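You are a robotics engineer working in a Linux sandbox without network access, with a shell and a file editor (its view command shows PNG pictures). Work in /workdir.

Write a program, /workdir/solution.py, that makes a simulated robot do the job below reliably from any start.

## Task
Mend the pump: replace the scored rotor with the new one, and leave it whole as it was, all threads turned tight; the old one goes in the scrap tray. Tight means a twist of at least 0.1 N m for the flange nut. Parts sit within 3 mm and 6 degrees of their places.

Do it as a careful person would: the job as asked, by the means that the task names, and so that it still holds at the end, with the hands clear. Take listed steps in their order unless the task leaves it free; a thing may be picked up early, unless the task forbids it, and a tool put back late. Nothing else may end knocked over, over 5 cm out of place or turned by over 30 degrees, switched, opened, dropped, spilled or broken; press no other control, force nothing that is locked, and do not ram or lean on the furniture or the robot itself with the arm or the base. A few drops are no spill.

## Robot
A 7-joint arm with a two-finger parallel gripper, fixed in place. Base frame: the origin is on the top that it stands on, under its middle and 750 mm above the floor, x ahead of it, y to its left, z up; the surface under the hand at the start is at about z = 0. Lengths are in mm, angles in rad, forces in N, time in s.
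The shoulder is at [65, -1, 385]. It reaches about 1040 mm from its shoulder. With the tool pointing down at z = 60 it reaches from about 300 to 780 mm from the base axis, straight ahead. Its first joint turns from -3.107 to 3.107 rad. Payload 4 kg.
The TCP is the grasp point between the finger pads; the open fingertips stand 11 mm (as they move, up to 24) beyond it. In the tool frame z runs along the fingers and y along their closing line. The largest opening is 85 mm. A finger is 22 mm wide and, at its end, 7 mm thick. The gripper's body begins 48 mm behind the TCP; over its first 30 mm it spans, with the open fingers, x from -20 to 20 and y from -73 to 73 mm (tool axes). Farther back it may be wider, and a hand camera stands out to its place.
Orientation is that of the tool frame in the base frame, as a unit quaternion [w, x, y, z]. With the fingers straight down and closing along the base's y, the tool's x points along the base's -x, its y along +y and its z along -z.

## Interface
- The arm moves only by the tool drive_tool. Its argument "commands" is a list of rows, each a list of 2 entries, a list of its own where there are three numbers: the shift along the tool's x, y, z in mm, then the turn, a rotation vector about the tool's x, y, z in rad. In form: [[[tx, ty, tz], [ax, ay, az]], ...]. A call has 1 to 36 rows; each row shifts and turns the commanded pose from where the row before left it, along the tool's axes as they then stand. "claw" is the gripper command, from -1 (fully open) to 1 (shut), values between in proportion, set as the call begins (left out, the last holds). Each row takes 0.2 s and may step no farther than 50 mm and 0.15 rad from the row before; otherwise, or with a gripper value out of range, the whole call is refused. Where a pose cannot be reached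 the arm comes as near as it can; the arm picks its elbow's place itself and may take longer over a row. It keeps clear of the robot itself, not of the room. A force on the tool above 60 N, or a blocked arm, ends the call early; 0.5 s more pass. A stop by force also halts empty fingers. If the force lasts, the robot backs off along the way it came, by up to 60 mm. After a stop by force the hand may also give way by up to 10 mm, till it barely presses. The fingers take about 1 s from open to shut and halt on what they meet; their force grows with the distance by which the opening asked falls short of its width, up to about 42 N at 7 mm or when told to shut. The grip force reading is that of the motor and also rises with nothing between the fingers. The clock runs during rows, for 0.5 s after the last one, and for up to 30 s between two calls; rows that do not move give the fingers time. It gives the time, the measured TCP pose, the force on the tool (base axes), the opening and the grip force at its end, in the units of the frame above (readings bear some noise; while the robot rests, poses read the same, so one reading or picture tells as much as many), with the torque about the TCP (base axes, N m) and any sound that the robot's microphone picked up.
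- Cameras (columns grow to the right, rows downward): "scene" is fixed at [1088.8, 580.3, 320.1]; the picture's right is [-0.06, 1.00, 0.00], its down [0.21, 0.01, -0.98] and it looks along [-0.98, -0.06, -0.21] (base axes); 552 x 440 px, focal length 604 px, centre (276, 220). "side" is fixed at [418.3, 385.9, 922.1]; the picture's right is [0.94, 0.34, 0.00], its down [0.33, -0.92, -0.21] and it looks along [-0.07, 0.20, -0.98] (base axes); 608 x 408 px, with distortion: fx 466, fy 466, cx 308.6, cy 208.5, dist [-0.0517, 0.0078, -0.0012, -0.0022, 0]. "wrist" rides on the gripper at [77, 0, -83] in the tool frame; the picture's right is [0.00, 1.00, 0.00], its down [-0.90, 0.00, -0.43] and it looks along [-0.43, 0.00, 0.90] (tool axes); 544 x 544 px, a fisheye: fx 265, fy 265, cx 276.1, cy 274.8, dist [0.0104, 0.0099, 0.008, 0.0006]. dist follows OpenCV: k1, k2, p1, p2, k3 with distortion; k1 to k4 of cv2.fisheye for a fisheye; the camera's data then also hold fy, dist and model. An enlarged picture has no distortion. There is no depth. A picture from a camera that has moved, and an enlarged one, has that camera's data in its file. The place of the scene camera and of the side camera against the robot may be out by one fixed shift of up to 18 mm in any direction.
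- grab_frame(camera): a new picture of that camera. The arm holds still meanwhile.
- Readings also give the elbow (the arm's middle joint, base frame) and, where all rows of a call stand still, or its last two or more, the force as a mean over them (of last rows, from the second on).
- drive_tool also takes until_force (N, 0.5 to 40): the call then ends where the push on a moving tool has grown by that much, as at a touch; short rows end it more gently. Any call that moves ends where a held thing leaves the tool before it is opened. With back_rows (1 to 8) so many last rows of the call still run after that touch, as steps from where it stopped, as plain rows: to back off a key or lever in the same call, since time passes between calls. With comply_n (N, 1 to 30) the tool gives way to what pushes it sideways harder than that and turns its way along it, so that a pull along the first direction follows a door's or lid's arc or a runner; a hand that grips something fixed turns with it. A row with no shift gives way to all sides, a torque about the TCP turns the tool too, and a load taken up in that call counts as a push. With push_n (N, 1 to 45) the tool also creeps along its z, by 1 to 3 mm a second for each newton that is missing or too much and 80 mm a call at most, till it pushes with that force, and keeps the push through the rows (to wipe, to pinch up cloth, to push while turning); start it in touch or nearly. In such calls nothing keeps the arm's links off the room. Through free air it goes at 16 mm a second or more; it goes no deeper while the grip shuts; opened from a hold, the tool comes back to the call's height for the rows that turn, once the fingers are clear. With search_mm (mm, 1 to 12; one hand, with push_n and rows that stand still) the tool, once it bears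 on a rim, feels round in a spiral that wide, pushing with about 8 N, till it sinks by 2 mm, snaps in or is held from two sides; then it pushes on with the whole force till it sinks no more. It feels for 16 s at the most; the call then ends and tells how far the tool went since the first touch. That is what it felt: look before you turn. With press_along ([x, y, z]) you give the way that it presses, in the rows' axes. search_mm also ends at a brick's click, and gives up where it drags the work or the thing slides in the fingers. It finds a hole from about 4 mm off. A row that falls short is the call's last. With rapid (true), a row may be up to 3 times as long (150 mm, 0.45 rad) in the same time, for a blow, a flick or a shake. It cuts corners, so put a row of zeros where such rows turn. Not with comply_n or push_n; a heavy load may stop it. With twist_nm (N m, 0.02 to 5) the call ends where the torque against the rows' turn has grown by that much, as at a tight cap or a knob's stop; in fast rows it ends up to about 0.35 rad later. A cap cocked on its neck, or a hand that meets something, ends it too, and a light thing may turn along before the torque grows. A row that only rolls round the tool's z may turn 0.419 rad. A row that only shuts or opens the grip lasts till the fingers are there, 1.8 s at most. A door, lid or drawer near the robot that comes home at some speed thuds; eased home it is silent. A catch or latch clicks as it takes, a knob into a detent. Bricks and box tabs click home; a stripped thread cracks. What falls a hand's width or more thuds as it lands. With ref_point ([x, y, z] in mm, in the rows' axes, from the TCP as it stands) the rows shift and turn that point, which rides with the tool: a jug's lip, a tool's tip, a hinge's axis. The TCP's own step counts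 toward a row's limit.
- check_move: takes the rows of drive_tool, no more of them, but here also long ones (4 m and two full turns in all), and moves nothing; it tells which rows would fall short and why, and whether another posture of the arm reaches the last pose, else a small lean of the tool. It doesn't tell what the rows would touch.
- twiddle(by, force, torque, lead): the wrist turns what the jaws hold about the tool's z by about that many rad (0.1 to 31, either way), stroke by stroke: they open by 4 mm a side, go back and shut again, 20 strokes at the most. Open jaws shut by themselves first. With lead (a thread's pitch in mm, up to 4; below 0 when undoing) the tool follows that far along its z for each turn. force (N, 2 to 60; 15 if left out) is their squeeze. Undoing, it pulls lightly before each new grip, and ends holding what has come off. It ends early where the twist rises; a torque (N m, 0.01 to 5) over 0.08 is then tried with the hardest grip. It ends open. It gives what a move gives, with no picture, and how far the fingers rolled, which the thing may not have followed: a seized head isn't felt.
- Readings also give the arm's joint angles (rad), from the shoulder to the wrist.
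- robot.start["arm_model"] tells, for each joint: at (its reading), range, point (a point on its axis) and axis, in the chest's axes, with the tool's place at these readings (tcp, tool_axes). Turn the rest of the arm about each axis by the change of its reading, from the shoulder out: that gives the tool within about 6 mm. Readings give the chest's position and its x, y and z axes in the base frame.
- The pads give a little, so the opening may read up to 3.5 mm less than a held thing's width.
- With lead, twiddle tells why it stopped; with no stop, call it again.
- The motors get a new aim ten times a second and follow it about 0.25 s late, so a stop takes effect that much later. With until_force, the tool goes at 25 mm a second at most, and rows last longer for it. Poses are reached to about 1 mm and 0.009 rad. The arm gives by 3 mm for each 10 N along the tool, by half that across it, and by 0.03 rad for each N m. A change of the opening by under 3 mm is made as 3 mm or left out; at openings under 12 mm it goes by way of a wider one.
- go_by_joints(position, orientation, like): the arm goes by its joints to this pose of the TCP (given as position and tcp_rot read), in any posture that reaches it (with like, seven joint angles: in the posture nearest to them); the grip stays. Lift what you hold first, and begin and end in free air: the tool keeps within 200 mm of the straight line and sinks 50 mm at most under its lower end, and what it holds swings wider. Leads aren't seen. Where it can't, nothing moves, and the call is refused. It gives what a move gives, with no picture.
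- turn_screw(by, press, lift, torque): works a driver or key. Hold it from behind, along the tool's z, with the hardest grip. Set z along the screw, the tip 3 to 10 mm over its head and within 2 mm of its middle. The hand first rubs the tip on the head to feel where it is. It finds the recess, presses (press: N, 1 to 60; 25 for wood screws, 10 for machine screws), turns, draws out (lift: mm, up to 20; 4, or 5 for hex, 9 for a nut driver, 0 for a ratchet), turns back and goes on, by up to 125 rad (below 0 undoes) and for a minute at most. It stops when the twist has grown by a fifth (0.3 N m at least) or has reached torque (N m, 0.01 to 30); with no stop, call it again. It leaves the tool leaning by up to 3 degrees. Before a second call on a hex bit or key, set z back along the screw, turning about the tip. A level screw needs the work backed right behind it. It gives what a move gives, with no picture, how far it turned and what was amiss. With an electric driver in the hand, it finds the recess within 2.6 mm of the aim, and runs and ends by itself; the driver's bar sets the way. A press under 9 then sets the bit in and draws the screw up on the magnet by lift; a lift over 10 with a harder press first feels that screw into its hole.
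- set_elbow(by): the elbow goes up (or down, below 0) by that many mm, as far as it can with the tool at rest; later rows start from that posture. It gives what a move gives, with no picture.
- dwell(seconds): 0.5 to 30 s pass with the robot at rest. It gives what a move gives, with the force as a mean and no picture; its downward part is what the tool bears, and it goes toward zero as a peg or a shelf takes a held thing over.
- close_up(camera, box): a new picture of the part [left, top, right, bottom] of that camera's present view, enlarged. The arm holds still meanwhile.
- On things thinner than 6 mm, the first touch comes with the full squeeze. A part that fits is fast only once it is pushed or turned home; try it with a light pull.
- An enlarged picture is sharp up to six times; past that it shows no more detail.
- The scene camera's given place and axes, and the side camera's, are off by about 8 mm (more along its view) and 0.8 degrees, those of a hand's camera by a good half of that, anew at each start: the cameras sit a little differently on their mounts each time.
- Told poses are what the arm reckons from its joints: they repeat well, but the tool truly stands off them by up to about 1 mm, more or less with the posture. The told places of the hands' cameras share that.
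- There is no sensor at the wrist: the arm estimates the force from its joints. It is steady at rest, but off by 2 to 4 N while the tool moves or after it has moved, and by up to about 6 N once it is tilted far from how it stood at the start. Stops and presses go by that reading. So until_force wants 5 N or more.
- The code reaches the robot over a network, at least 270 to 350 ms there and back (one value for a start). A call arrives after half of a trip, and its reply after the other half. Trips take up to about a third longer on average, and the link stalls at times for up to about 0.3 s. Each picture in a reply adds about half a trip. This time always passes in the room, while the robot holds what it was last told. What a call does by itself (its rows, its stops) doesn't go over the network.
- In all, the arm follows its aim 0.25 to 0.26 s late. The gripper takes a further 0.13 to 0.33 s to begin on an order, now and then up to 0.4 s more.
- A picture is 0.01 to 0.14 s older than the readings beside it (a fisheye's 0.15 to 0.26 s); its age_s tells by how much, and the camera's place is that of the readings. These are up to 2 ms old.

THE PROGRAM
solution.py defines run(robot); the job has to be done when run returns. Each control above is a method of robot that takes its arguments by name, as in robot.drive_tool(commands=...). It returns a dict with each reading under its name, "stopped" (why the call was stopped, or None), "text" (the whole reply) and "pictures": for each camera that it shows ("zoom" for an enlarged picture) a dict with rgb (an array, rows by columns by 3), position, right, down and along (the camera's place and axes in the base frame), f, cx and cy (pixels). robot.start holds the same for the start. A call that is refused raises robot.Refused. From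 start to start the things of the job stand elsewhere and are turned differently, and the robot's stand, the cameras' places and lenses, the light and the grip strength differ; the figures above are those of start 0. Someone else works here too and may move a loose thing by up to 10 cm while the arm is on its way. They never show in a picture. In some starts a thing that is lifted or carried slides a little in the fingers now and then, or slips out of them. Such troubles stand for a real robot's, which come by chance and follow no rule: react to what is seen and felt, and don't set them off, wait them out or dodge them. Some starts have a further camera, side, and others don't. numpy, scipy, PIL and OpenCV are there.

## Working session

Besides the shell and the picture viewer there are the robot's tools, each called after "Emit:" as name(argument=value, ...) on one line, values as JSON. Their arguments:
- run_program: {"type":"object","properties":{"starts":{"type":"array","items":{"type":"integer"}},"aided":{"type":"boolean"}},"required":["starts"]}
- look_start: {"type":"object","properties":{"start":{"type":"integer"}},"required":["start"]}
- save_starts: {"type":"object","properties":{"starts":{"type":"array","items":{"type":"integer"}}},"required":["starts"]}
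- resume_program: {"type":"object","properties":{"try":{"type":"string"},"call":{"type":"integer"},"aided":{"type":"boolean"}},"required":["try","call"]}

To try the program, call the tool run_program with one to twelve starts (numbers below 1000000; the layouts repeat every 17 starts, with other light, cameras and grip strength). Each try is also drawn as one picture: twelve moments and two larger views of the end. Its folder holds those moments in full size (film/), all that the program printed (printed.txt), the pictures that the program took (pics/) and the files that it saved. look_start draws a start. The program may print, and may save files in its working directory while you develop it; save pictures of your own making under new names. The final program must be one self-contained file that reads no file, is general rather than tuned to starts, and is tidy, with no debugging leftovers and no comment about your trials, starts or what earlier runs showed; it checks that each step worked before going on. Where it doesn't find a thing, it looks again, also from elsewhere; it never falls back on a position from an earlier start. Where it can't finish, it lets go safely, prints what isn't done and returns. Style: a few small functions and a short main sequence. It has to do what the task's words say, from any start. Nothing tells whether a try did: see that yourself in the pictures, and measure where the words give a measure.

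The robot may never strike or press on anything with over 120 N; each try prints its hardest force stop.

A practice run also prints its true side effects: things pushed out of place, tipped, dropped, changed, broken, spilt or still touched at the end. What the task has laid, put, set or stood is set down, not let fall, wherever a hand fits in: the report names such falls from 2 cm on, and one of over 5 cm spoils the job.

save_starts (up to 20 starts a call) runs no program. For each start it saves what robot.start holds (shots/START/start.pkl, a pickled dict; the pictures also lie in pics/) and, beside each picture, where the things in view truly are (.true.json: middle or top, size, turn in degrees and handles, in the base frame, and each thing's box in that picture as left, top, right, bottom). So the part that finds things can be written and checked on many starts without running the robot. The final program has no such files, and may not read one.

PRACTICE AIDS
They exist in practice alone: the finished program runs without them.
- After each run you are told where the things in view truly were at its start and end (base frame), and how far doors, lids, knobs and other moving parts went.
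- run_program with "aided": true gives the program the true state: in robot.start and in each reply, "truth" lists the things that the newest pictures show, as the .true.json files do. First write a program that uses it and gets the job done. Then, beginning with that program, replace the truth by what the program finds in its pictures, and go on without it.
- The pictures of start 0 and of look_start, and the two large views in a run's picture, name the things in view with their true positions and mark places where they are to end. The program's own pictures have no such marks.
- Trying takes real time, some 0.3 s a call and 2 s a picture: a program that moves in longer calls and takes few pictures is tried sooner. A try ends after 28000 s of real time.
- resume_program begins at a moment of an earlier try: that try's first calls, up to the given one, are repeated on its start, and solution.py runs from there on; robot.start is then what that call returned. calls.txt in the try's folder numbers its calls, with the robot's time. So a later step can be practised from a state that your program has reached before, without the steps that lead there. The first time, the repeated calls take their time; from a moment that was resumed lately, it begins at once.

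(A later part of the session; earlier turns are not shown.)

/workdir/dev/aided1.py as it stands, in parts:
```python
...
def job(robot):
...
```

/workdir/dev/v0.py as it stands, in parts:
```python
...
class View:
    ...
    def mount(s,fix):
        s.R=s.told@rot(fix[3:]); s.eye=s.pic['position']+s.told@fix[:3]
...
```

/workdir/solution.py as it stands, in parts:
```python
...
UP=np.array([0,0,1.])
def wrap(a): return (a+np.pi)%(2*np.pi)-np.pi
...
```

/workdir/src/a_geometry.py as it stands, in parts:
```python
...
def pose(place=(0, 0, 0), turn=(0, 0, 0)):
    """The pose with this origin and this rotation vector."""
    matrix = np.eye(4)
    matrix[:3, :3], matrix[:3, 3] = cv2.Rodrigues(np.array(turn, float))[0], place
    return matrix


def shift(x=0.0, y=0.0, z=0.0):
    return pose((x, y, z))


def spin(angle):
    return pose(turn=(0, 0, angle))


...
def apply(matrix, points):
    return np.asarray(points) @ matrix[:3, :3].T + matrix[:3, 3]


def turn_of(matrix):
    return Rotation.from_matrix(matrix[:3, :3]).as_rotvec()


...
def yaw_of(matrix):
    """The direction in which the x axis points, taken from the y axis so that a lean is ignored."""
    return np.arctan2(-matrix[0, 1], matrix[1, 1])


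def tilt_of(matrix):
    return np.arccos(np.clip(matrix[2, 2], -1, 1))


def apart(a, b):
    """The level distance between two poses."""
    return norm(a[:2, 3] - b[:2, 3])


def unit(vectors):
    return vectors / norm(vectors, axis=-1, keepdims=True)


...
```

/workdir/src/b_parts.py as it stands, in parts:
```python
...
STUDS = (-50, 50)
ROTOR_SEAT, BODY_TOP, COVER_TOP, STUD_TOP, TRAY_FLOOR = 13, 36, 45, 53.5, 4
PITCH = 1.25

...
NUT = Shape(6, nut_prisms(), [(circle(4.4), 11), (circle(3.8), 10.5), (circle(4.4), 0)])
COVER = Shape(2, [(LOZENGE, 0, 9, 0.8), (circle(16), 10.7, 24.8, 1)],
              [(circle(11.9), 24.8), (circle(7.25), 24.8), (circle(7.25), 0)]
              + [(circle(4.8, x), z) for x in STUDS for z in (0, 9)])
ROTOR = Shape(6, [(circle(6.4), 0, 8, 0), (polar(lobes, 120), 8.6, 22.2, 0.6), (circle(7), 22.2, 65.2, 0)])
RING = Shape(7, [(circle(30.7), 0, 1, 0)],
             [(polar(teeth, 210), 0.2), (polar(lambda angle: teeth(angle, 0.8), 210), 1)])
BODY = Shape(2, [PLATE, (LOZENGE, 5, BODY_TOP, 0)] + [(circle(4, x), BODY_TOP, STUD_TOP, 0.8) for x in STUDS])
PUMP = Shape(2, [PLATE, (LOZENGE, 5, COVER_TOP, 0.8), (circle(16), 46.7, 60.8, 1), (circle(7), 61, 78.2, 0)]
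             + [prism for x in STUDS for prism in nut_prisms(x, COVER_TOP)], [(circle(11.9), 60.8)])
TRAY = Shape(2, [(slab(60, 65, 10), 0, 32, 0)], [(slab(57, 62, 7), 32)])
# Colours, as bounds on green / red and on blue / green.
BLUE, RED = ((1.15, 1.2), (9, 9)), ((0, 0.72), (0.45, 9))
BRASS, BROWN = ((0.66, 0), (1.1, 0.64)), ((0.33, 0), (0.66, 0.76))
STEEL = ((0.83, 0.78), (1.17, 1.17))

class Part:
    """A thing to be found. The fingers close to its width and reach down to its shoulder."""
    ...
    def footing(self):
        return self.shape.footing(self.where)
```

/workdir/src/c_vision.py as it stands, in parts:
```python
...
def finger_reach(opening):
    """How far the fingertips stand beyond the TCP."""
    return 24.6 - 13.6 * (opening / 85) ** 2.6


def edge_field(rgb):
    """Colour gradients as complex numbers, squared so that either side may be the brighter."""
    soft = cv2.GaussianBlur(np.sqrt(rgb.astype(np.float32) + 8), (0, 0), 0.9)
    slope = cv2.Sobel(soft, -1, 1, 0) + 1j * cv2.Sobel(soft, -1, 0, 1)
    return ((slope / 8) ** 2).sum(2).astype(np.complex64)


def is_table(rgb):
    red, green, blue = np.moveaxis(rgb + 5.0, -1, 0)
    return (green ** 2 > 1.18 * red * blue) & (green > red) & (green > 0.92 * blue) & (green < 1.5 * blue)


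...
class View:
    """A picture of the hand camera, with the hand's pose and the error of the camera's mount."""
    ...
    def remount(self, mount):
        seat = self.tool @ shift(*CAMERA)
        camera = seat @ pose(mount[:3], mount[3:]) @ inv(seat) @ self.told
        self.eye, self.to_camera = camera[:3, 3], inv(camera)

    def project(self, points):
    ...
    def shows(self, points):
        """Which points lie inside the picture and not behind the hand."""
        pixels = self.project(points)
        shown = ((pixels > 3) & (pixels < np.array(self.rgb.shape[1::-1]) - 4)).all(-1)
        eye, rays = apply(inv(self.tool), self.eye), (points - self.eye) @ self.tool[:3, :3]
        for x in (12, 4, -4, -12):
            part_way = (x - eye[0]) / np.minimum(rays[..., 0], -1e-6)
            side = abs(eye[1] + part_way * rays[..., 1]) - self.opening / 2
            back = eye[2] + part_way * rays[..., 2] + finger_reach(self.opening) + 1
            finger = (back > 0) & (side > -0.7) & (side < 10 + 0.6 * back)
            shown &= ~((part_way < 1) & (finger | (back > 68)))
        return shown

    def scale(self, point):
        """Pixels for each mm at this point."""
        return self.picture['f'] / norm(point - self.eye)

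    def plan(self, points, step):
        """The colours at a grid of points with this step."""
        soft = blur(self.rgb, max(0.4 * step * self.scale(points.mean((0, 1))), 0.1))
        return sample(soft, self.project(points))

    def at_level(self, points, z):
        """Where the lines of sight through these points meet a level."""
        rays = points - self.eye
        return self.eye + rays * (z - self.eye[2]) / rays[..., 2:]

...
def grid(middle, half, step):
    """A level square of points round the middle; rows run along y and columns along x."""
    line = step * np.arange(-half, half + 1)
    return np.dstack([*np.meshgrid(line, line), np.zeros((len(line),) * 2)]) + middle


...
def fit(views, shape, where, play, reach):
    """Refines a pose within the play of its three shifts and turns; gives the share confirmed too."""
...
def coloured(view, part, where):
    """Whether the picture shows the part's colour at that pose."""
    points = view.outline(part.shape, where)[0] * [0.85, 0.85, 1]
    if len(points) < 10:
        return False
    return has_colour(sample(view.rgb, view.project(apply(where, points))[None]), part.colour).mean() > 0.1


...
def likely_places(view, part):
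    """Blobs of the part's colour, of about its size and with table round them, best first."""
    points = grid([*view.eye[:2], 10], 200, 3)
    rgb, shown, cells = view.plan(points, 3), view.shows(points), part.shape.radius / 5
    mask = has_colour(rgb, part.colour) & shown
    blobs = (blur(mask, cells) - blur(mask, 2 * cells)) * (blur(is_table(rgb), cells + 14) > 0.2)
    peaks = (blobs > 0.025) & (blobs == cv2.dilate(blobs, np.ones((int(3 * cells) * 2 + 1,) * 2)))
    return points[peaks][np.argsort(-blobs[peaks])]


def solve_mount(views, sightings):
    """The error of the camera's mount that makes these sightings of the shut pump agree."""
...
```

View /workdir/dev/a.png

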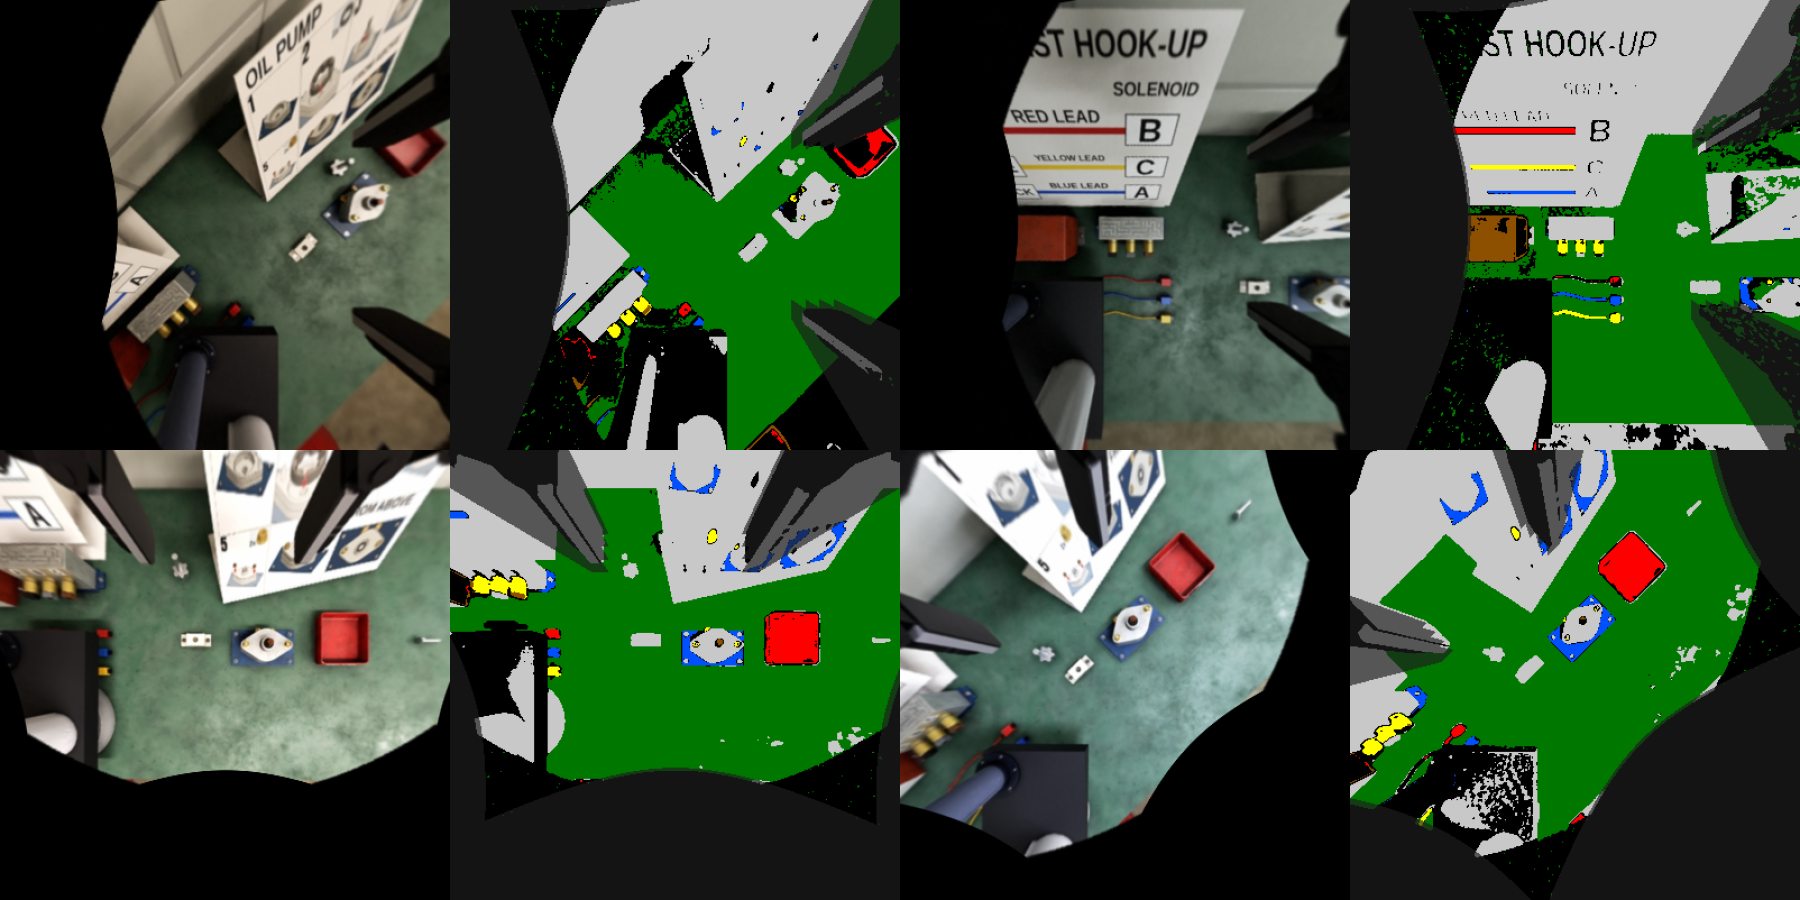

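```bash
cd /workdir; python3 - <<'E'
s=open('src/b_parts.py').read()
s=s.replace("BLUE, RED = ((1.15, 1.2), (9, 9)), ((0, 0.72), (0.45, 9))\n","").replace("STEEL = ((0.83, 0.78), (1.17, 1.17))","STEEL, STEEL_OR_BLUE = ((0.83, 0.78), (1.17, 1.17)), ((0.83, 0.78), (9, 9))\nRED = ((0, 0.7), (0.55, 9))")
open('src/b_parts.py','w').write(s)
s=open('src/c_vision.py').read()
s=s.replace("part.colour).mean() > 0.1","part.colour).mean() > 0.25").replace("(blobs > 0.025)","(blobs > 0.06)").replace("green ** 2 > 1.18","green ** 2 > 1.13")
a=s.index("        for x in (12, 4"); b=s.index("        return shown")
s=s[:a]+'''        for x in (12, 4, -4, -12):
            part_way = (x - eye[0]) / np.minimum(rays[..., :1], -1e-6)
            shown &= (part_way[..., 0] > 1) | ~in_hand(eye + part_way * rays, self.opening)
'''+s[b:]
s=s.replace('''def edge_field(''','''def in_hand(points, opening):
    """Which points, given in the hand's frame, lie within its fingers or its body."""
    x, side, back = points[..., 0], abs(points[..., 1]), points[..., 2] + finger_reach(opening) + 1
    gap = side - opening / 2
    fingers = (back > 0) & (gap > -0.7) & (gap < 9 + 0.6 * back) & (abs(x) < 12.5 + back / 8)
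    return fingers | ((back > 68) & (side < 75) & (x > -45) & (x < 110))


def edge_field(''')
s=s.replace('''best first."""
    points = grid([*view.eye[:2], 10], 200, 3)''','''best first."""
    points = grid([*view.eye[:2], 10], 200, 3)''').replace('''    return points[peaks][np.argsort(-blobs[peaks])]
''','''    places, merits = points[peaks], blobs[peaks]
    if part.where is not None:
        merits = merits / (100 + norm(places - part.footing(), axis=1)) ** 2
    return places[np.argsort(-merits)]
''')
open('src/c_vision.py','w').write(s)
E
cat > src/d_hand.py <<'E'

# ---------------------------------------------------------------- the hand

FLIP = pose(turn=(np.pi, 0, 0))
STILL = [[0, 0, 0], [0, 0, 0]]


class Mishap(Exception):
    """A step went wrong; another try may mend it."""


def down(place, heading, lean=0.0):
    """The hand pointing down with its camera toward the heading and its wrist leaning away."""
    return pose(place) @ spin(heading) @ tip(-lean)


class Hand:
    """The arm. The hand's frame sits at the TCP, with z back up the fingers and x toward the camera."""

    def __init__(self, robot):
        self.robot, self.mount = robot, np.zeros(6)
        self.load, self.grasp, self.held_width, self.strength = None, None, 0, 30
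        model = robot.start['arm_model']
        joints = np.array(model['point'])
        self.shoulder = joints[0] * [1, 1, 0] + robot.start['chest position']
        self.arm_length = norm(joints[3] - joints[1]) + norm(joints[5] - joints[3])
        self.wrist = UP * norm(joints[5] - model['tcp'])
        self.note(robot.start)
        self.lens = View(robot.start['pictures']['wrist'], self.tool, self.opening, self.mount)

    def note(self, reply):
        """Takes in the readings of a reply and notices a lost load."""
        turn = Rotation.from_quat(np.roll(reply['tcp_rot'], -1)).as_rotvec()
        self.tool = self.aim = pose(reply['position'], turn) @ FLIP
        self.opening, self.roll = reply['width'], reply['joint angles'][6]
        if self.load:
            self.load.where = self.tool @ self.grasp
            if self.opening < self.held_width - 6:
                self.load = None
                raise Mishap('it slipped out of the fingers')
        return reply

    def azimuth(self, place):
        return np.arctan2(place[1] - self.shoulder[1], place[0] - self.shoulder[0])

    def reaches(self, target):
        return norm(apply(target, self.wrist) - self.shoulder) < self.arm_length - 12

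    def rows_to(self, target, step):
        """Rows along a straight line, turning the way round that the last joint allows."""
        start, line = self.aim, target[:3, 3] - self.aim[:3, 3]
        turn = wrap(yaw_of(target) - yaw_of(start))
        if abs(turn) > 0.3:
            here, there = self.azimuth(start[:3, 3]), self.azimuth(target[:3, 3])
            roll = self.roll + wrap(yaw_of(start) - here - self.roll)
            turn = wrap(yaw_of(target) - there) - roll + wrap(there - here)
        lean = turn_of(inv(spin(turn) @ start) @ target)
        count = int(max(norm(line) / step, (abs(turn) + norm(lean)) / 0.14)) + 1
        path = [pose(start[:3, 3] + part * line) @ spin(part * turn) @ pose(-start[:3, 3]) @ start
                @ pose(turn=part * lean) @ FLIP for part in np.linspace(0, 1, count + 1)]
        steps = [inv(before) @ after for before, after in zip(path, path[1:])]
        return [[step[:3, 3].tolist(), turn_of(step).tolist()] for step in steps]

    def go(self, target, step=35, touch=None):
        """Moves to a pose. Given a force of touch, it stops at that and tells whether it did."""
        rows = self.rows_to(target, step) + [STILL] * (0 if touch else 2)
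        options = {'until_force': touch} if touch else {}
        for first in range(0, len(rows), 36):
            reply = self.note(self.robot.drive_tool(commands=rows[first:first + 36], **options))
            if reply['stopped'] and touch:
                return True
            if reply['stopped']:
                raise Mishap(reply['stopped'])
        lag = inv(target) @ self.tool
        if norm(lag[:3, 3]) > 8:
            raise Mishap('the arm fell short')
        self.aim = target @ pose(0.4 * lag[:3, 3], 0.4 * turn_of(lag))
        return False

    def jaws(self, opening):
        aim = self.aim
        reply = self.note(self.robot.drive_tool(commands=[STILL], claw=1 - 2 * min(opening, 85) / 85))
        self.aim = aim
        return reply

    def open(self, opening):
        self.load = None
        self.jaws(opening)

    def hold(self, part):
        """Shuts the fingers on a part and notes how it lies in them."""
        self.strength = self.jaws(0)['grip_force']
        if not part.width - 3 < self.opening < part.width + 6:
            self.open(self.opening + 12)
            raise Mishap('the fingers missed it')
        self.load, self.grasp, self.held_width = part, inv(self.tool) @ part.where, self.opening

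    def twiddle(self, by, **options):
        """Turns a nut on its thread; gives the reason for stopping, if any."""
        reply = self.robot.twiddle(by=by, lead=PITCH * np.sign(by), force=30, **options)
        return self.note(reply)['stopped'] or ''

    def look(self, point=None, radius=0):
        """A picture: the whole view, or the part within a radius of a point, enlarged."""
        if point is None:
            reply = self.robot.grab_frame(camera='wrist')
        else:
            self.lens.remount(self.mount)
            point = apply(self.lens.tool @ inv(self.tool), point)
            size = np.array(self.lens.rgb.shape[1::-1])
            half = np.clip(radius * self.lens.scale(point), 45, size.min() / 3)
            middle = np.clip(self.lens.project(point), half, size - half)
            box = np.r_[middle - half, middle + half].astype(int).tolist()
            reply = self.robot.close_up(camera='wrist', box=box)
        return View(next(iter(reply['pictures'].values())), self.tool, self.opening, self.mount)

    def check_load(self):
        """Looks at how the held part lies in the fingers now."""
        part = self.load
        view = self.look(apply(part.where, UP * part.shape.height / 2), part.shape.size + 8)
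        turns = [self.tool @ tip(angle) @ self.grasp for angle in (-0.3, -0.15, 0, 0.15, 0.3)]
        footings = [part.footing() + z * UP for z in (-4, 0, 4)]
        where, share = recognise([view], part, turns, footings, 8)
        if share < SURE:
            raise Mishap('it cannot be made out in the fingers')
        part.where, self.grasp = where, inv(self.tool) @ where

E
cat > src/e_bench.py <<'E'

# ---------------------------------------------------------------- the bench

SURE, LIKELY = 0.6, 0.48
LEVELS = (0, TRAY_FLOOR, BODY_TOP, COVER_TOP)


class Bench:
    """What is known of the job. The pump's frame has x along the studs and free table toward -y."""

    def __init__(self, hand):
        self.hand, self.heading, self.table = hand, yaw_of(hand.tool), None
        self.pump = Part('pump', PUMP, STEEL_OR_BLUE)
        self.ring = Part('outer ring', RING, STEEL)
        self.tray = Part('scrap tray', TRAY, RED)
        self.cover = Part('cover', COVER, STEEL, 32, 12, [2.65])
        self.old = Part('scored rotor', ROTOR, BROWN, 14, 32.5, [0.55, 1.83])
        self.new = Part('new rotor', ROTOR, STEEL, 14, 32.5, [0.55, 1.83])
        self.nuts = [Part(f'nut {number}', NUT, BRASS, 13, 3.8, [1.8, np.pi]) for number in (1, 2)]

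    def others(self, part):
        things = [self.tray, self.cover, self.old, self.new, *self.nuts]
        return [thing for thing in things if thing is not part and thing.where is not None]

    def obstacles(self, part):
        """Points on the edges of all known things but this one."""
        things = [(thing.shape, thing.where) for thing in self.others(part)] + [(BODY, self.pump.where)]
        return np.vstack([apply(where, shape.rims[:, :3]) for shape, where in things])

    def travel(self, target):
        """Goes up, across and down to a pose, high enough to clear what lies on the way."""
        hand, load = self.hand, self.hand.load
        start, level = hand.tool, max(hand.tool[2, 3], target[2, 3])
        if self.pump.where is not None and apart(start, target) > 3:
            points, path = self.obstacles(load), np.linspace(start[:2, 3], target[:2, 3], 40)
            width = load.shape.radius + 18 if load else 70
            near = norm(points[:, None, :2] - path, axis=2).min(1) < width
            hang = max(end[2, 3] - load.shape.footing(end @ hand.grasp)[2] if load else 30
                       for end in (start, target))
            level = max(level, points[near, 2].max(initial=35) + 7 + max(hang, 28))
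        for stop in (shift(z=level - start[2, 3]) @ start, shift(z=level - target[2, 3]) @ target, target):
            if not np.allclose(stop, hand.tool, atol=np.array([0.02, 0.02, 0.02, 1.5])):
                hand.go(stop, step=15 if load else 40)

    def lookout(self, place, height=330):
        """A pose high over a place, drawn in toward the robot as far as its reach asks."""
        out = (place - self.hand.shoulder) * [1, 1, 0]
        place = self.hand.shoulder * [1, 1, 0] + unit(out) * np.clip(norm(out), 350, 560)
        return down(place + height * UP, self.heading)

    def vantage(self, place, back):
        """A pose for a close look at a place, so far back toward the camera's side."""
        target = down([*place[:2], 135], self.heading) @ shift(x=back)
        if self.hand.reaches(target):
            return target
        return down([*place[:2], 10], self.hand.azimuth(place), 0.5) @ shift(x=back - 40, z=130)

    def pick_out(self, views, part, turns, footings, span):
        """Recognises a part, but takes no other known part of its kind for it."""
        where, share = recognise(views, part, turns, footings, span)
        twins = [other for other in self.others(part) if other.colour == part.colour]
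        if share and any(norm(other.where[:3, 3] - where[:3, 3]) < 6 for other in twins):
            return None, 0
        return where, share

    def examine(self, part, wide=False):
        """Looks closely from two sides where the part should be, or all round there if wide."""
        shape, place, span, views = part.shape, part.footing(), 50 if wide else 8, []
        for back in (60, 0):
            self.travel(self.vantage(place, back))
            middle = [*place[:2], 30] if wide else apply(part.where, UP * shape.height / 2)
            views.append(self.hand.look(np.array(middle), shape.size + span))
        trials = [([part.where @ turn for turn in shape.turns([0])], [place[2]])]
        if wide:
            trials = [(shape.turns([0, *part.rests]), LEVELS),
                      (shape.turns(np.arange(0.25, 3, 0.25)), range(0, 60, 12))]
        best, best_share = None, LIKELY
        for turns, levels in trials:
            where, share = self.pick_out(views, part, turns, [np.r_[place[:2], z] for z in levels], span)
            if share > best_share:
                best, best_share = where, share
            if share > SURE:
                break
        if best is not None:
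            part.where = best
        return best is not None

    def sightings(self, part, lookouts):
        """Poses at which the part seems to be, as seen from one high pose after another."""
        shape = part.shape
        turns, levels = shape.turns([0, *part.rests]), LEVELS[::2] if part.rests else [0]
        for lookout in lookouts:
            self.travel(lookout)
            for place in likely_places(self.hand.look(), part)[:6]:
                self.travel(lookout)
                view = self.hand.look(place, shape.size + 35)
                footings = [view.at_level(place, z + shape.height / 3) * [1, 1, 0] + z * UP for z in levels]
                where, share = self.pick_out([view], part, turns, footings, 10 + shape.size / 2)
                if share > LIKELY:
                    yield where

    def locate(self, part):
        """Finds a part: where it was last, then round there, then all over the table."""
        if part.where is not None and (self.examine(part) or self.examine(part, True) and self.examine(part)):
            return
        places = apply(self.pump.where, [(-100, 0, 0), (60, -120, 0), (-250, -60, 0), (-60, -280, 0)])
        for part.where in self.sightings(part, map(self.lookout, places)):
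            if self.examine(part) or self.examine(part, True) and self.examine(part):
                return
        raise Mishap('it is nowhere to be seen')

    def free_spot(self, wish, room):
        """The nearest place to the wish with that much bare table all round, well within reach."""
        points = grid(self.pump.where[:3, 3], 110, 4)
        bare = is_table(self.table.plan(points, 4)) & self.table.shows(points)
        clear = 4 * cv2.distanceTransform(np.pad(bare, 1).astype(np.uint8), cv2.DIST_L2, 5)[1:-1, 1:-1]
        reach = norm((points - self.hand.shoulder)[..., :2], axis=-1)
        spots = points[(clear > room) & (reach > 380) & (reach < 670)]
        if not len(spots):
            raise Mishap('there is no free table to set it on')
        return spots[norm(spots - wish, axis=1).argmin()]

E
cat > src/f_job.py <<'E'

# ---------------------------------------------------------------- handling parts

def grasp_pose(part, back, side):
    """The hand, with these z and y axes, holding the part by what stands above its shoulder."""
    axis, target = part.where[:3, 2], np.eye(4)
    target[:3, :3] = np.transpose([np.cross(side, back), side, back])
    slant = np.arccos(np.clip(back @ axis, -1, 1))
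    corner = apply(part.where, UP * part.shoulder) + max(11 - 14 * slant, -6) * np.cross(axis, side)
    target = pose(corner) @ target @ shift(11, 0, finger_reach(part.width))
    tips = [(x, y, -finger_reach(part.width)) for x in (-11, 11) for y in (-part.width, part.width)]
    sunk = part.footing()[2] + 1.5 - apply(target, tips)[:, 2].min()
    return target @ shift(z=max(sunk, 0) / back[2])


def plan_grasp(bench, part, first=()):
    """The best grasp in reach: along the part's axis if that is clear, else from the nearest side."""
    axis, folds = part.where[:3, 2], part.shape.folds
    slanted = [*first, UP] + [down(UP, way, lean)[:3, 2] for lean in (0.3, 0.55) for way in np.arange(8) * np.pi / 4]
    grasps = [grasp_pose(part, back, unit(np.cross(back, axis))) for back in slanted if back @ axis < 0.99]
    if tilt_of(part.where) < 0.65:
        sides = [(part.where @ spin(2 * np.pi * fold / folds))[:3, 0] for fold in range(folds)]
        straight = [grasp_pose(part, axis, side) for side in sides]
        grasps[len(first):len(first)] = sorted(straight, key=lambda at: abs(wrap(yaw_of(at) - bench.heading)))
    grasps, points = list(filter(bench.hand.reaches, grasps)), bench.obstacles(part)
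    if not grasps:
        raise Mishap('it is out of reach')
    return min(grasps, key=lambda at: in_hand(apply(inv(at), points), part.width + 13).sum())


def approach(bench, part, first=()):
    """Brings the open fingers round the part, noting on the way where the table is free."""
    hand = bench.hand
    if tilt_of(part.where) < 0.05:
        part.where = pose(part.where[:3, 3]) @ spin(yaw_of(part.where))
    bench.table, target = hand.look(), plan_grasp(bench, part, first)
    hand.open(part.width + 13)
    bench.travel(target @ shift(z=35))
    if hand.go(target, step=5, touch=10):
        raise Mishap('the fingers met something on the way down')


def take(bench, part, first=()):
    approach(bench, part, first)
    bench.hand.hold(part)


def set_down(bench, place, heading, lean):
    """Lowers the load onto a place till it bears, and lets go."""
    hand, attitude = bench.hand, down((0, 0, 0), heading, lean)
    target = pose(place - hand.load.shape.footing(attitude @ hand.grasp)) @ attitude
    bench.travel(shift(z=35) @ target)
    if hand.go(shift(z=10) @ target, step=5, touch=10):
        raise Mishap('something is in the way of setting it down')
    hand.go(shift(z=-7) @ target, step=1.5, touch=6)
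    hand.open(hand.opening + 14)


def put_aside(bench):
    """Sets the load on free table, turned as near to upright as the hand can lean."""
    hand, pump = bench.hand, bench.pump.where
    slant = wrap(np.arctan2(hand.grasp[0, 2], hand.grasp[2, 2]) - 2.5) + 2.5
    if slant < 0.2:
        along = np.clip(apply(inv(pump), hand.load.footing())[0], -50, 50)
        spot = bench.free_spot(apply(pump, (1.6 * along, -90, 0)), max(hand.load.shape.radius + 12, 45))
        set_down(bench, spot, bench.heading, slant)
    else:
        spot = bench.free_spot(apply(pump, (0, -200, 0)), 100)
        set_down(bench, spot, hand.azimuth(spot), min(slant, 1.15))


def line_up(bench, seat, height):
    """Holds the load so high over its seat; gives the hand's pose at which it will be seated."""
    hand = bench.hand
    folds = hand.load.shape.folds
    seat = seat @ spin(wrap(bench.heading + yaw_of(hand.grasp) - yaw_of(seat), folds))
    bench.travel(shift(z=height) @ seat @ inv(hand.grasp))
    hand.check_load()
    if tilt_of(hand.grasp) > 0.2:
        raise Mishap('it has tipped in the fingers')
    target = seat @ inv(hand.grasp)
    hand.go(shift(z=height) @ target)
    return target


def insert(bench, part, seat, height):
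    """Takes a part and pushes it home from above; one that can't be held straight is stood up."""
    hand = bench.hand
    take(bench, part)
    if tilt_of(hand.grasp) > 0.2:
        return put_aside(bench)
    for _ in range(3):
        target = line_up(bench, seat, height)
        hand.go(shift(z=-8) @ target, step=1.5, touch=18)
        if part.where[2, 3] < seat[2, 3] + 2:
            return hand.open(part.width + 14)
    raise Mishap('it does not go home')


def sits(part, seat, slack=1.5):
    return norm(part.where[:3, 3] - seat[:3, 3]) < slack and tilt_of(part.where) < 0.07


def pursue(bench, part, done, step):
    """Repeats a step, looking for the part afresh each time, until it is seen to be done."""
    mishaps = 0
    for _ in range(20):
        try:
            if bench.hand.load:
                put_aside(bench)
            bench.locate(part)
            if done():
                return
            step()
        except Mishap as mishap:
            print(f'{part.name}: {mishap}')
            mishaps += 1
            if mishaps == 8:
                break
    raise Mishap(f'the {part.name} did not get to its place')


# ---------------------------------------------------------------- the job's steps

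def find_pump(bench):
    """Finds the pump from high up, swinging round if need be, and faces it from its free side."""
    hand = bench.hand
    high, axis = shift(z=380 - hand.tool[2, 3]) @ hand.tool, pose(hand.shoulder)
    lookouts = [axis @ spin(angle) @ inv(axis) @ high for angle in (0, -0.5, 0, 0.5, -0.3, -1, 0.3, 1)]
    where = next(bench.sightings(bench.pump, lookouts), None)
    if where is None:
        raise Mishap('the pump is nowhere to be seen')
    bench.travel(bench.lookout(where[:3, 3], 380))
    view = hand.look()
    turned = [pose([*where[:2, 3], 0]) @ spin(yaw_of(where) + half) for half in (0, np.pi)]
    sides = [apply(at, grid((0, -190, 0), 20, 5)) for at in turned]
    free = [is_table(view.plan(side, 5))[view.shows(side)].mean() for side in sides]
    bench.pump.where = turned[int(free[1] > free[0])]
    bench.heading = yaw_of(bench.pump.where) - np.pi / 2
    bench.travel(bench.lookout(where[:3, 3], 380))


def calibrate(bench):
    """Looks at the pump from several poses, to learn its true pose and the camera's."""
    hand, pump, views, sightings = bench.hand, bench.pump, [], []
    for x, z, turn in ((-40, 260, 0), (0, 200, 2.8), (0, 125, 2.8), (0, 125, 1.4), (45, 125, 0), (-45, 125, 0)):
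        target = down(apply(pump.where, (x, 0, z)), bench.heading + turn)
        bench.travel(target)
        view = hand.look(apply(pump.where, 40 * UP), 110)
        footings = [pump.footing() + z * UP for z in (-10, 0, 10)]
        where, share = recognise([view], pump, [pump.where], footings, 30)
        if share > SURE:
            views.append(view)
            sightings.append(where)
            pump.where = pose([*where[:2, 3], 0]) @ spin(yaw_of(where))
    if len(views) < 5:
        raise Mishap('the pump cannot be made out from near')
    for _ in range(3):
        hand.mount, pump.where, spread = solve_mount(views, sightings)
        sightings = [fit([view], PUMP, pump.where, (5, 5, 5, 0.005, 0.005, 0.05), 2)[0] for view in views]
    if spread > 1:
        raise Mishap('the looks at the pump do not agree')
    bench.heading = yaw_of(pump.where) - np.pi / 2
    bench.cover.where, bench.old.where = pump.where @ shift(z=BODY_TOP), pump.where @ shift(z=ROTOR_SEAT)
    for nut, x in zip(bench.nuts, STUDS):
        nut.where = pump.where @ shift(x, 0, COVER_TOP)


def on_stud(bench, nut):
    """The foot of the stud on which the nut is, if it is on one."""
    for x in STUDS:
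        stud = bench.pump.where @ shift(x, 0, COVER_TOP)
        if apart(nut.where, stud) < 2 and nut.where[2, 3] > COVER_TOP - 2 and tilt_of(nut.where) < 0.2:
            return stud
    return None


def take_off(bench, part):
    """Takes a nut or the cover off the pump and stands it on the table."""
    hand = bench.hand

    def step():
        if part.shape is NUT and on_stud(bench, part) is not None:
            approach(bench, part)
            if 'come off' not in hand.twiddle(-31):
                part.where = shift(z=hand.tool[2, 3] - NUT_HANG - part.where[2, 3]) @ part.where
                return
            part.where = hand.tool @ shift(z=-NUT_HANG) @ spin(np.pi / 2)
            hand.hold(part)
            hand.go(shift(z=6) @ hand.tool)
            hand.check_load()
        else:
            take(bench, part)
        put_aside(bench)

    pursue(bench, part, lambda: part.where[2, 3] < 2.5 and tilt_of(part.where) < 0.07, step)


def scrap_rotor(bench):
    """Sets the scored rotor in the tray, the hand leaning so as to reach that far."""
    hand, rotor, tray = bench.hand, bench.old, bench.tray

    def step():
        heading = hand.azimuth(tray.footing())
        take(bench, rotor, [down(UP, heading, 0.5)[:3, 2]] if tilt_of(rotor.where) < 0.2 else [])
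        bench.travel(down(tray.footing() + 115 * UP, heading, 0.5) @ shift(x=-30))
        view = hand.look(tray.footing(), 200)
        where, share = recognise([view], tray, TRAY.turns([0]), [tray.footing()], 110)
        if share < LIKELY:
            raise Mishap('the tray is not where it was')
        tray.where = where
        set_down(bench, down([*where[:2, 3], TRAY_FLOOR], heading) [:3] @ (-12, 0, 0, 1), heading, 0.5)

    def done():
        if apart(rotor.where, bench.pump.where) > 60:
            bench.locate(tray)
        inside = abs(apply(inv(tray.where), rotor.footing())) < (55, 60, TRAY_FLOOR + 4)
        return inside.all()

    pursue(bench, rotor, done, step)


def meshing_seat(bench):
    """The pose in which a rotor meshes with the outer ring as that now lies."""
    pump, ring = bench.pump.where, bench.ring
    bench.travel(bench.vantage(pump[:3, 3], -45))
    view = bench.hand.look(apply(pump, UP * BODY_TOP), 40)
    where, share = recognise([view], ring, RING.turns([0]), [apply(pump, UP * (BODY_TOP - 1))], 5)
    if share > LIKELY:
        ring.where = where
    if ring.where is None:
        raise Mishap('the outer ring cannot be made out')
    local = inv(pump) @ ring.where
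    meshing_side = np.pi if local[0, 3] > 0 else 0
    return pump @ shift(z=ROTOR_SEAT) @ spin(wrap(yaw_of(local) - meshing_side, 7) * 7 / 6)


def fit_rotor(bench):
    def step():
        seat = meshing_seat(bench)
        bench.locate(bench.new)
        insert(bench, bench.new, seat, 28)

    pursue(bench, bench.new, lambda: sits(bench.new, bench.pump.where @ shift(z=ROTOR_SEAT), 2), step)


def fit_cover(bench):
    seat = bench.pump.where @ shift(z=BODY_TOP)
    pursue(bench, bench.cover, lambda: sits(bench.cover, seat), lambda: insert(bench, bench.cover, seat, 48))


def start_nut(bench, nut, stud):
    """Takes a loose nut and sets it on the end of a stud; tells whether it is ready to be turned."""
    hand = bench.hand
    take(bench, nut)
    if tilt_of(hand.grasp) > 0.2:
        return put_aside(bench)
    target = line_up(bench, stud, 14)
    if norm(hand.grasp[:2, 3]) > 1.5 or tilt_of(hand.grasp) > 0.08:
        raise Mishap('it is off the axis of the fingers')
    if not hand.go(shift(z=3) @ target, step=0.7, touch=5):
        raise Mishap('it did not meet the stud')
    hand.load = None
    return True


def fit_nut(bench, nut, x):
    """Runs a nut down its stud and tightens it, with a torque that the grip can bear."""
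    hand, stud, tight = bench.hand, bench.pump.where @ shift(x, 0, COVER_TOP), False

    def step():
        nonlocal tight
        if tight:
            tight = False
            return take_off(bench, nut)
        if on_stud(bench, nut) is not None:
            approach(bench, nut)
        elif not start_nut(bench, nut, stud):
            return
        torque = float(np.clip(0.006 * hand.strength, 0.14, 0.24))
        tight = all('torque' in hand.twiddle(by, torque=torque) for by in (31, 1))
        nut.where = shift(z=max(hand.tool[2, 3] - NUT_HANG - COVER_TOP, 0)) @ stud

    pursue(bench, nut, lambda: tight and sits(nut, stud), step)


def clear_hand(bench):
    """Sets down whatever is still held and lifts the hand away."""
    try:
        if bench.hand.load:
            put_aside(bench)
        bench.hand.go(shift(z=max(220 - bench.hand.tool[2, 3], 1)) @ bench.hand.tool)
    except Mishap as mishap:
        print(f'The hand is not clear: {mishap}')


def run(robot):
    bench = Bench(Hand(robot))
    steps = [('find the pump', lambda: (find_pump(bench), calibrate(bench))),
             ('find the new rotor and the tray', lambda: (bench.locate(bench.new), bench.locate(bench.tray))),
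             ('take off the nuts', lambda: [take_off(bench, nut) for nut in bench.nuts]),
             ('take off the cover', lambda: take_off(bench, bench.cover)),
             ('scrap the scored rotor', lambda: scrap_rotor(bench)),
             ('fit the new rotor', lambda: fit_rotor(bench)),
             ('fit the cover', lambda: fit_cover(bench)),
             ('tighten the nuts', lambda: [fit_nut(bench, nut, x) for nut, x in zip(bench.nuts, STUDS)])]
    try:
        while steps:
            steps[0][1]()
            steps.pop(0)
        print('The pump is mended.')
    except (Mishap, robot.Refused) as trouble:
        print(f'Stopped: {trouble}. Not done: {", ".join(name for name, _ in steps)}.')
    clear_hand(bench)
E
sed -i 's/^PITCH = 1.25/PITCH, NUT_HANG = 1.25, 28.3/' src/b_parts.py
cat > dev/debug.py <<'E'


# ======== development instrumentation (not part of the final file)
import pickle as _pk, time as _tm, traceback as _tb
_LOG, _T0, _CLK = [], _tm.process_time(), [0]
def _f(T):
    return 'None' if T is None else '[%.1f %.1f %.1f y%.1f t%.1f]' % (*T[:3, 3], np.degrees(yaw_of(T)), np.degrees(tilt_of(T)))
_B = [None]
def _rel(T):
    b = _B[0]
    return _f(T if T is None or b is None or b.pump.where is None else inv(b.pump.where) @ T)
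_TXT = []
def _p(*a):
    _TXT.append('%.0f ' % _CLK[0] + ' '.join(str(x) for x in a))
_print = print
def print(*a):
    _p('!!', *a); _print('%.0f' % _CLK[0], *a)
_note = Hand.note
_N = [0]
def _note2(self, reply):
    _CLK[0] = reply['clock']
    try: return _note(self, reply)
    finally:
        if reply['stopped'] or 'rolled' in reply['text'] or 'reach' in reply['text']:
            _p('   call', _N[0], _rel(self.tool), 'F', reply['force'], 'w', reply['width'], reply['grip_force'], reply['stopped'], [l for l in reply['text'].split('\n') if 'rolled' in l or 'reach' in l])
Hand.note = _note2
_look = Hand.look
def _look2(self, *a):
    v = _look(self, *a); v.id = len(_LOG)
    pic = dict(v.picture); pic['rgb'] = cv2.imencode('.jpg', v.rgb, [cv2.IMWRITE_JPEG_QUALITY, 97, cv2.IMWRITE_JPEG_SAMPLING_FACTOR, 0x111111])[1]
    _LOG.append(dict(pic=pic, tool=v.tool, w=v.opening, mount=self.mount.copy(), call=_N[0], res=[]))
    return v
Hand.look = _look2
_rec = recognise
def recognise(views, part, turns, footings, span):
    t = _tm.process_time(); r = _rec(views, part, turns, footings, span)
    _p('  see', part.name, [v.id for v in views], 'n', len(turns) * len(footings), _rel(r[0]), '%.2f' % r[1], '%.0fs' % (_tm.process_time() - t), 'call', _N[0])
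    _LOG[views[-1].id]['res'].append((part.name, r, [v.id for v in views], footings, span))
    return r
def _wrap(cls, name, after):
    f = getattr(cls, name) if cls else globals()[name]
    def g(*a, **k):
        r = f(*a, **k); after(r, *a); return r
    setattr(cls, name, g) if cls else globals().__setitem__(name, g)
_wrap(Bench, '__init__', lambda r, b, h: _B.__setitem__(0, b))
_wrap(Hand, 'check_load', lambda r, h: _p('  grasp', _f(h.grasp)))
_wrap(Hand, 'hold', lambda r, h, p: _p(' hold', p.name, _f(h.grasp), 'w', h.opening, h.strength, 'call', _N[0]))
_wrap(None, 'solve_mount', lambda r, *a: _p('  mount', r[0].round(3), _f(r[1]), '%.2f' % r[2]))
for _n in ('take_off', 'scrap_rotor', 'fit_rotor', 'fit_cover', 'fit_nut'):
    _wrap(None, _n, lambda r, *a, n=_n: _p('DONE', n, 'call', _N[0]))
class _Robot:
    def __init__(s, r): s.r, s.start, s.Refused = r, r.start, r.Refused
    def __getattr__(s, n):
        def call(**k):
            _N[0] += 1
            return getattr(s.r, n)(**k)
        return call
_run = run
def run(robot):
    try: _run(_Robot(robot))
    except Exception: print(_tb.format_exc())
    _print('cpu %.0f' % (_tm.process_time() - _T0))
    open('trace.txt', 'w').write('\n'.join(_TXT) + '\n')
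    _pk.dump((_LOG, None if _B[0] is None else _B[0].pump.where), open('log.pkl', 'wb'))
E
cat > dev/build.py <<'E'
import sys,glob
s=''.join(open(f).read() for f in sorted(glob.glob('/workdir/src/*.py')))
for extra in sys.argv[1:]: s+=open(f'/workdir/dev/{extra}.py').read()
compile(s,'s','exec'); open('/workdir/solution.py','w').write(s); print(len(s.split('\n')),'lines')
E
python3 dev/build.py debug; python3 -c "import solution"
```

```text
1065 lines
```

Emit:
run_program(starts=[14])

```text
start 14: the program ran to its end; ended at 862 s after 338 calls; force stops 0; side effects: none; picture: runs/014_start14/film.png
truly, at the start (base frame, mm): new rotor middle [292.0, 399.0, 33.0], turned -47.0 degrees; pump cover middle [510.0, 200.0, 49.0], turned 0.0 degrees; flange nut middle [460.0, 200.0, 51.0], turned 0.0 degrees; flange nut middle [560.0, 200.0, 51.0], turned 0.0 degrees; scored rotor middle [510.0, 200.0, 46.0], turned 0.0 degrees; pump scrap top [710.0, 220.0, 4.0], turned 0.0 degrees; leaflet middle [587.0, 460.0, 133.0], turned 13.0 degrees; scrap tray middle [710.0, 220.0, 16.0], turned 0.0 degrees
truly, at the end (base frame, mm): outer rotor middle [507.0, 200.0, 29.0], turned 0.0 degrees; new rotor middle [315.0, 400.0, 30.0], turned -17.0 degrees; pump cover middle [511.0, 76.0, 13.0], turned 0.0 degrees; flange nut middle [430.0, 104.0, 5.0], turned 60.0 degrees; flange nut middle [595.0, 108.0, 5.0], turned 60.0 degrees; scored rotor middle [699.0, 217.0, 37.0], turned 0.0 degrees; pump scrap top [710.0, 220.0, 4.0], turned 0.0 degrees; leaflet middle [588.0, 462.0, 133.0], turned 12.0 degrees; red flat connector middle [81.0, 235.0, 8.0], turned -90.0 degrees; blue flat connector middle [81.0, 185.0, 8.0], turned -90.0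 degrees; yellow flat connector middle [81.0, 135.0, 8.0], turned -90.0 degrees
656 new rotor: it slipped out of the fingers
738 new rotor: stopped in row 9: the arm was blocked (hand on something outside); the commanded pose is now the measured one
758 new rotor: stopped in row 9: the arm was blocked (hand on something outside); the commanded pose is now the measured one
778 new rotor: stopped in row 9: the arm was blocked (hand on something outside); the commanded pose is now the measured one
799 new rotor: stopped in row 9: the arm was blocked (hand on something outside); the commanded pose is now the measured one
820 new rotor: stopped in row 9: the arm was blocked (hand on something outside); the commanded pose is now the measured one
840 new rotor: stopped in row 9: the arm was blocked (hand on something outside); the commanded pose is now the measured one
860 new rotor: stopped in row 9: the arm was blocked (hand on something outside); the commanded pose is now the measured one
860 Stopped: the new rotor did not get to its place. Not done: fit the new rotor, fit the cover, tighten the nuts.
cpu 41
```

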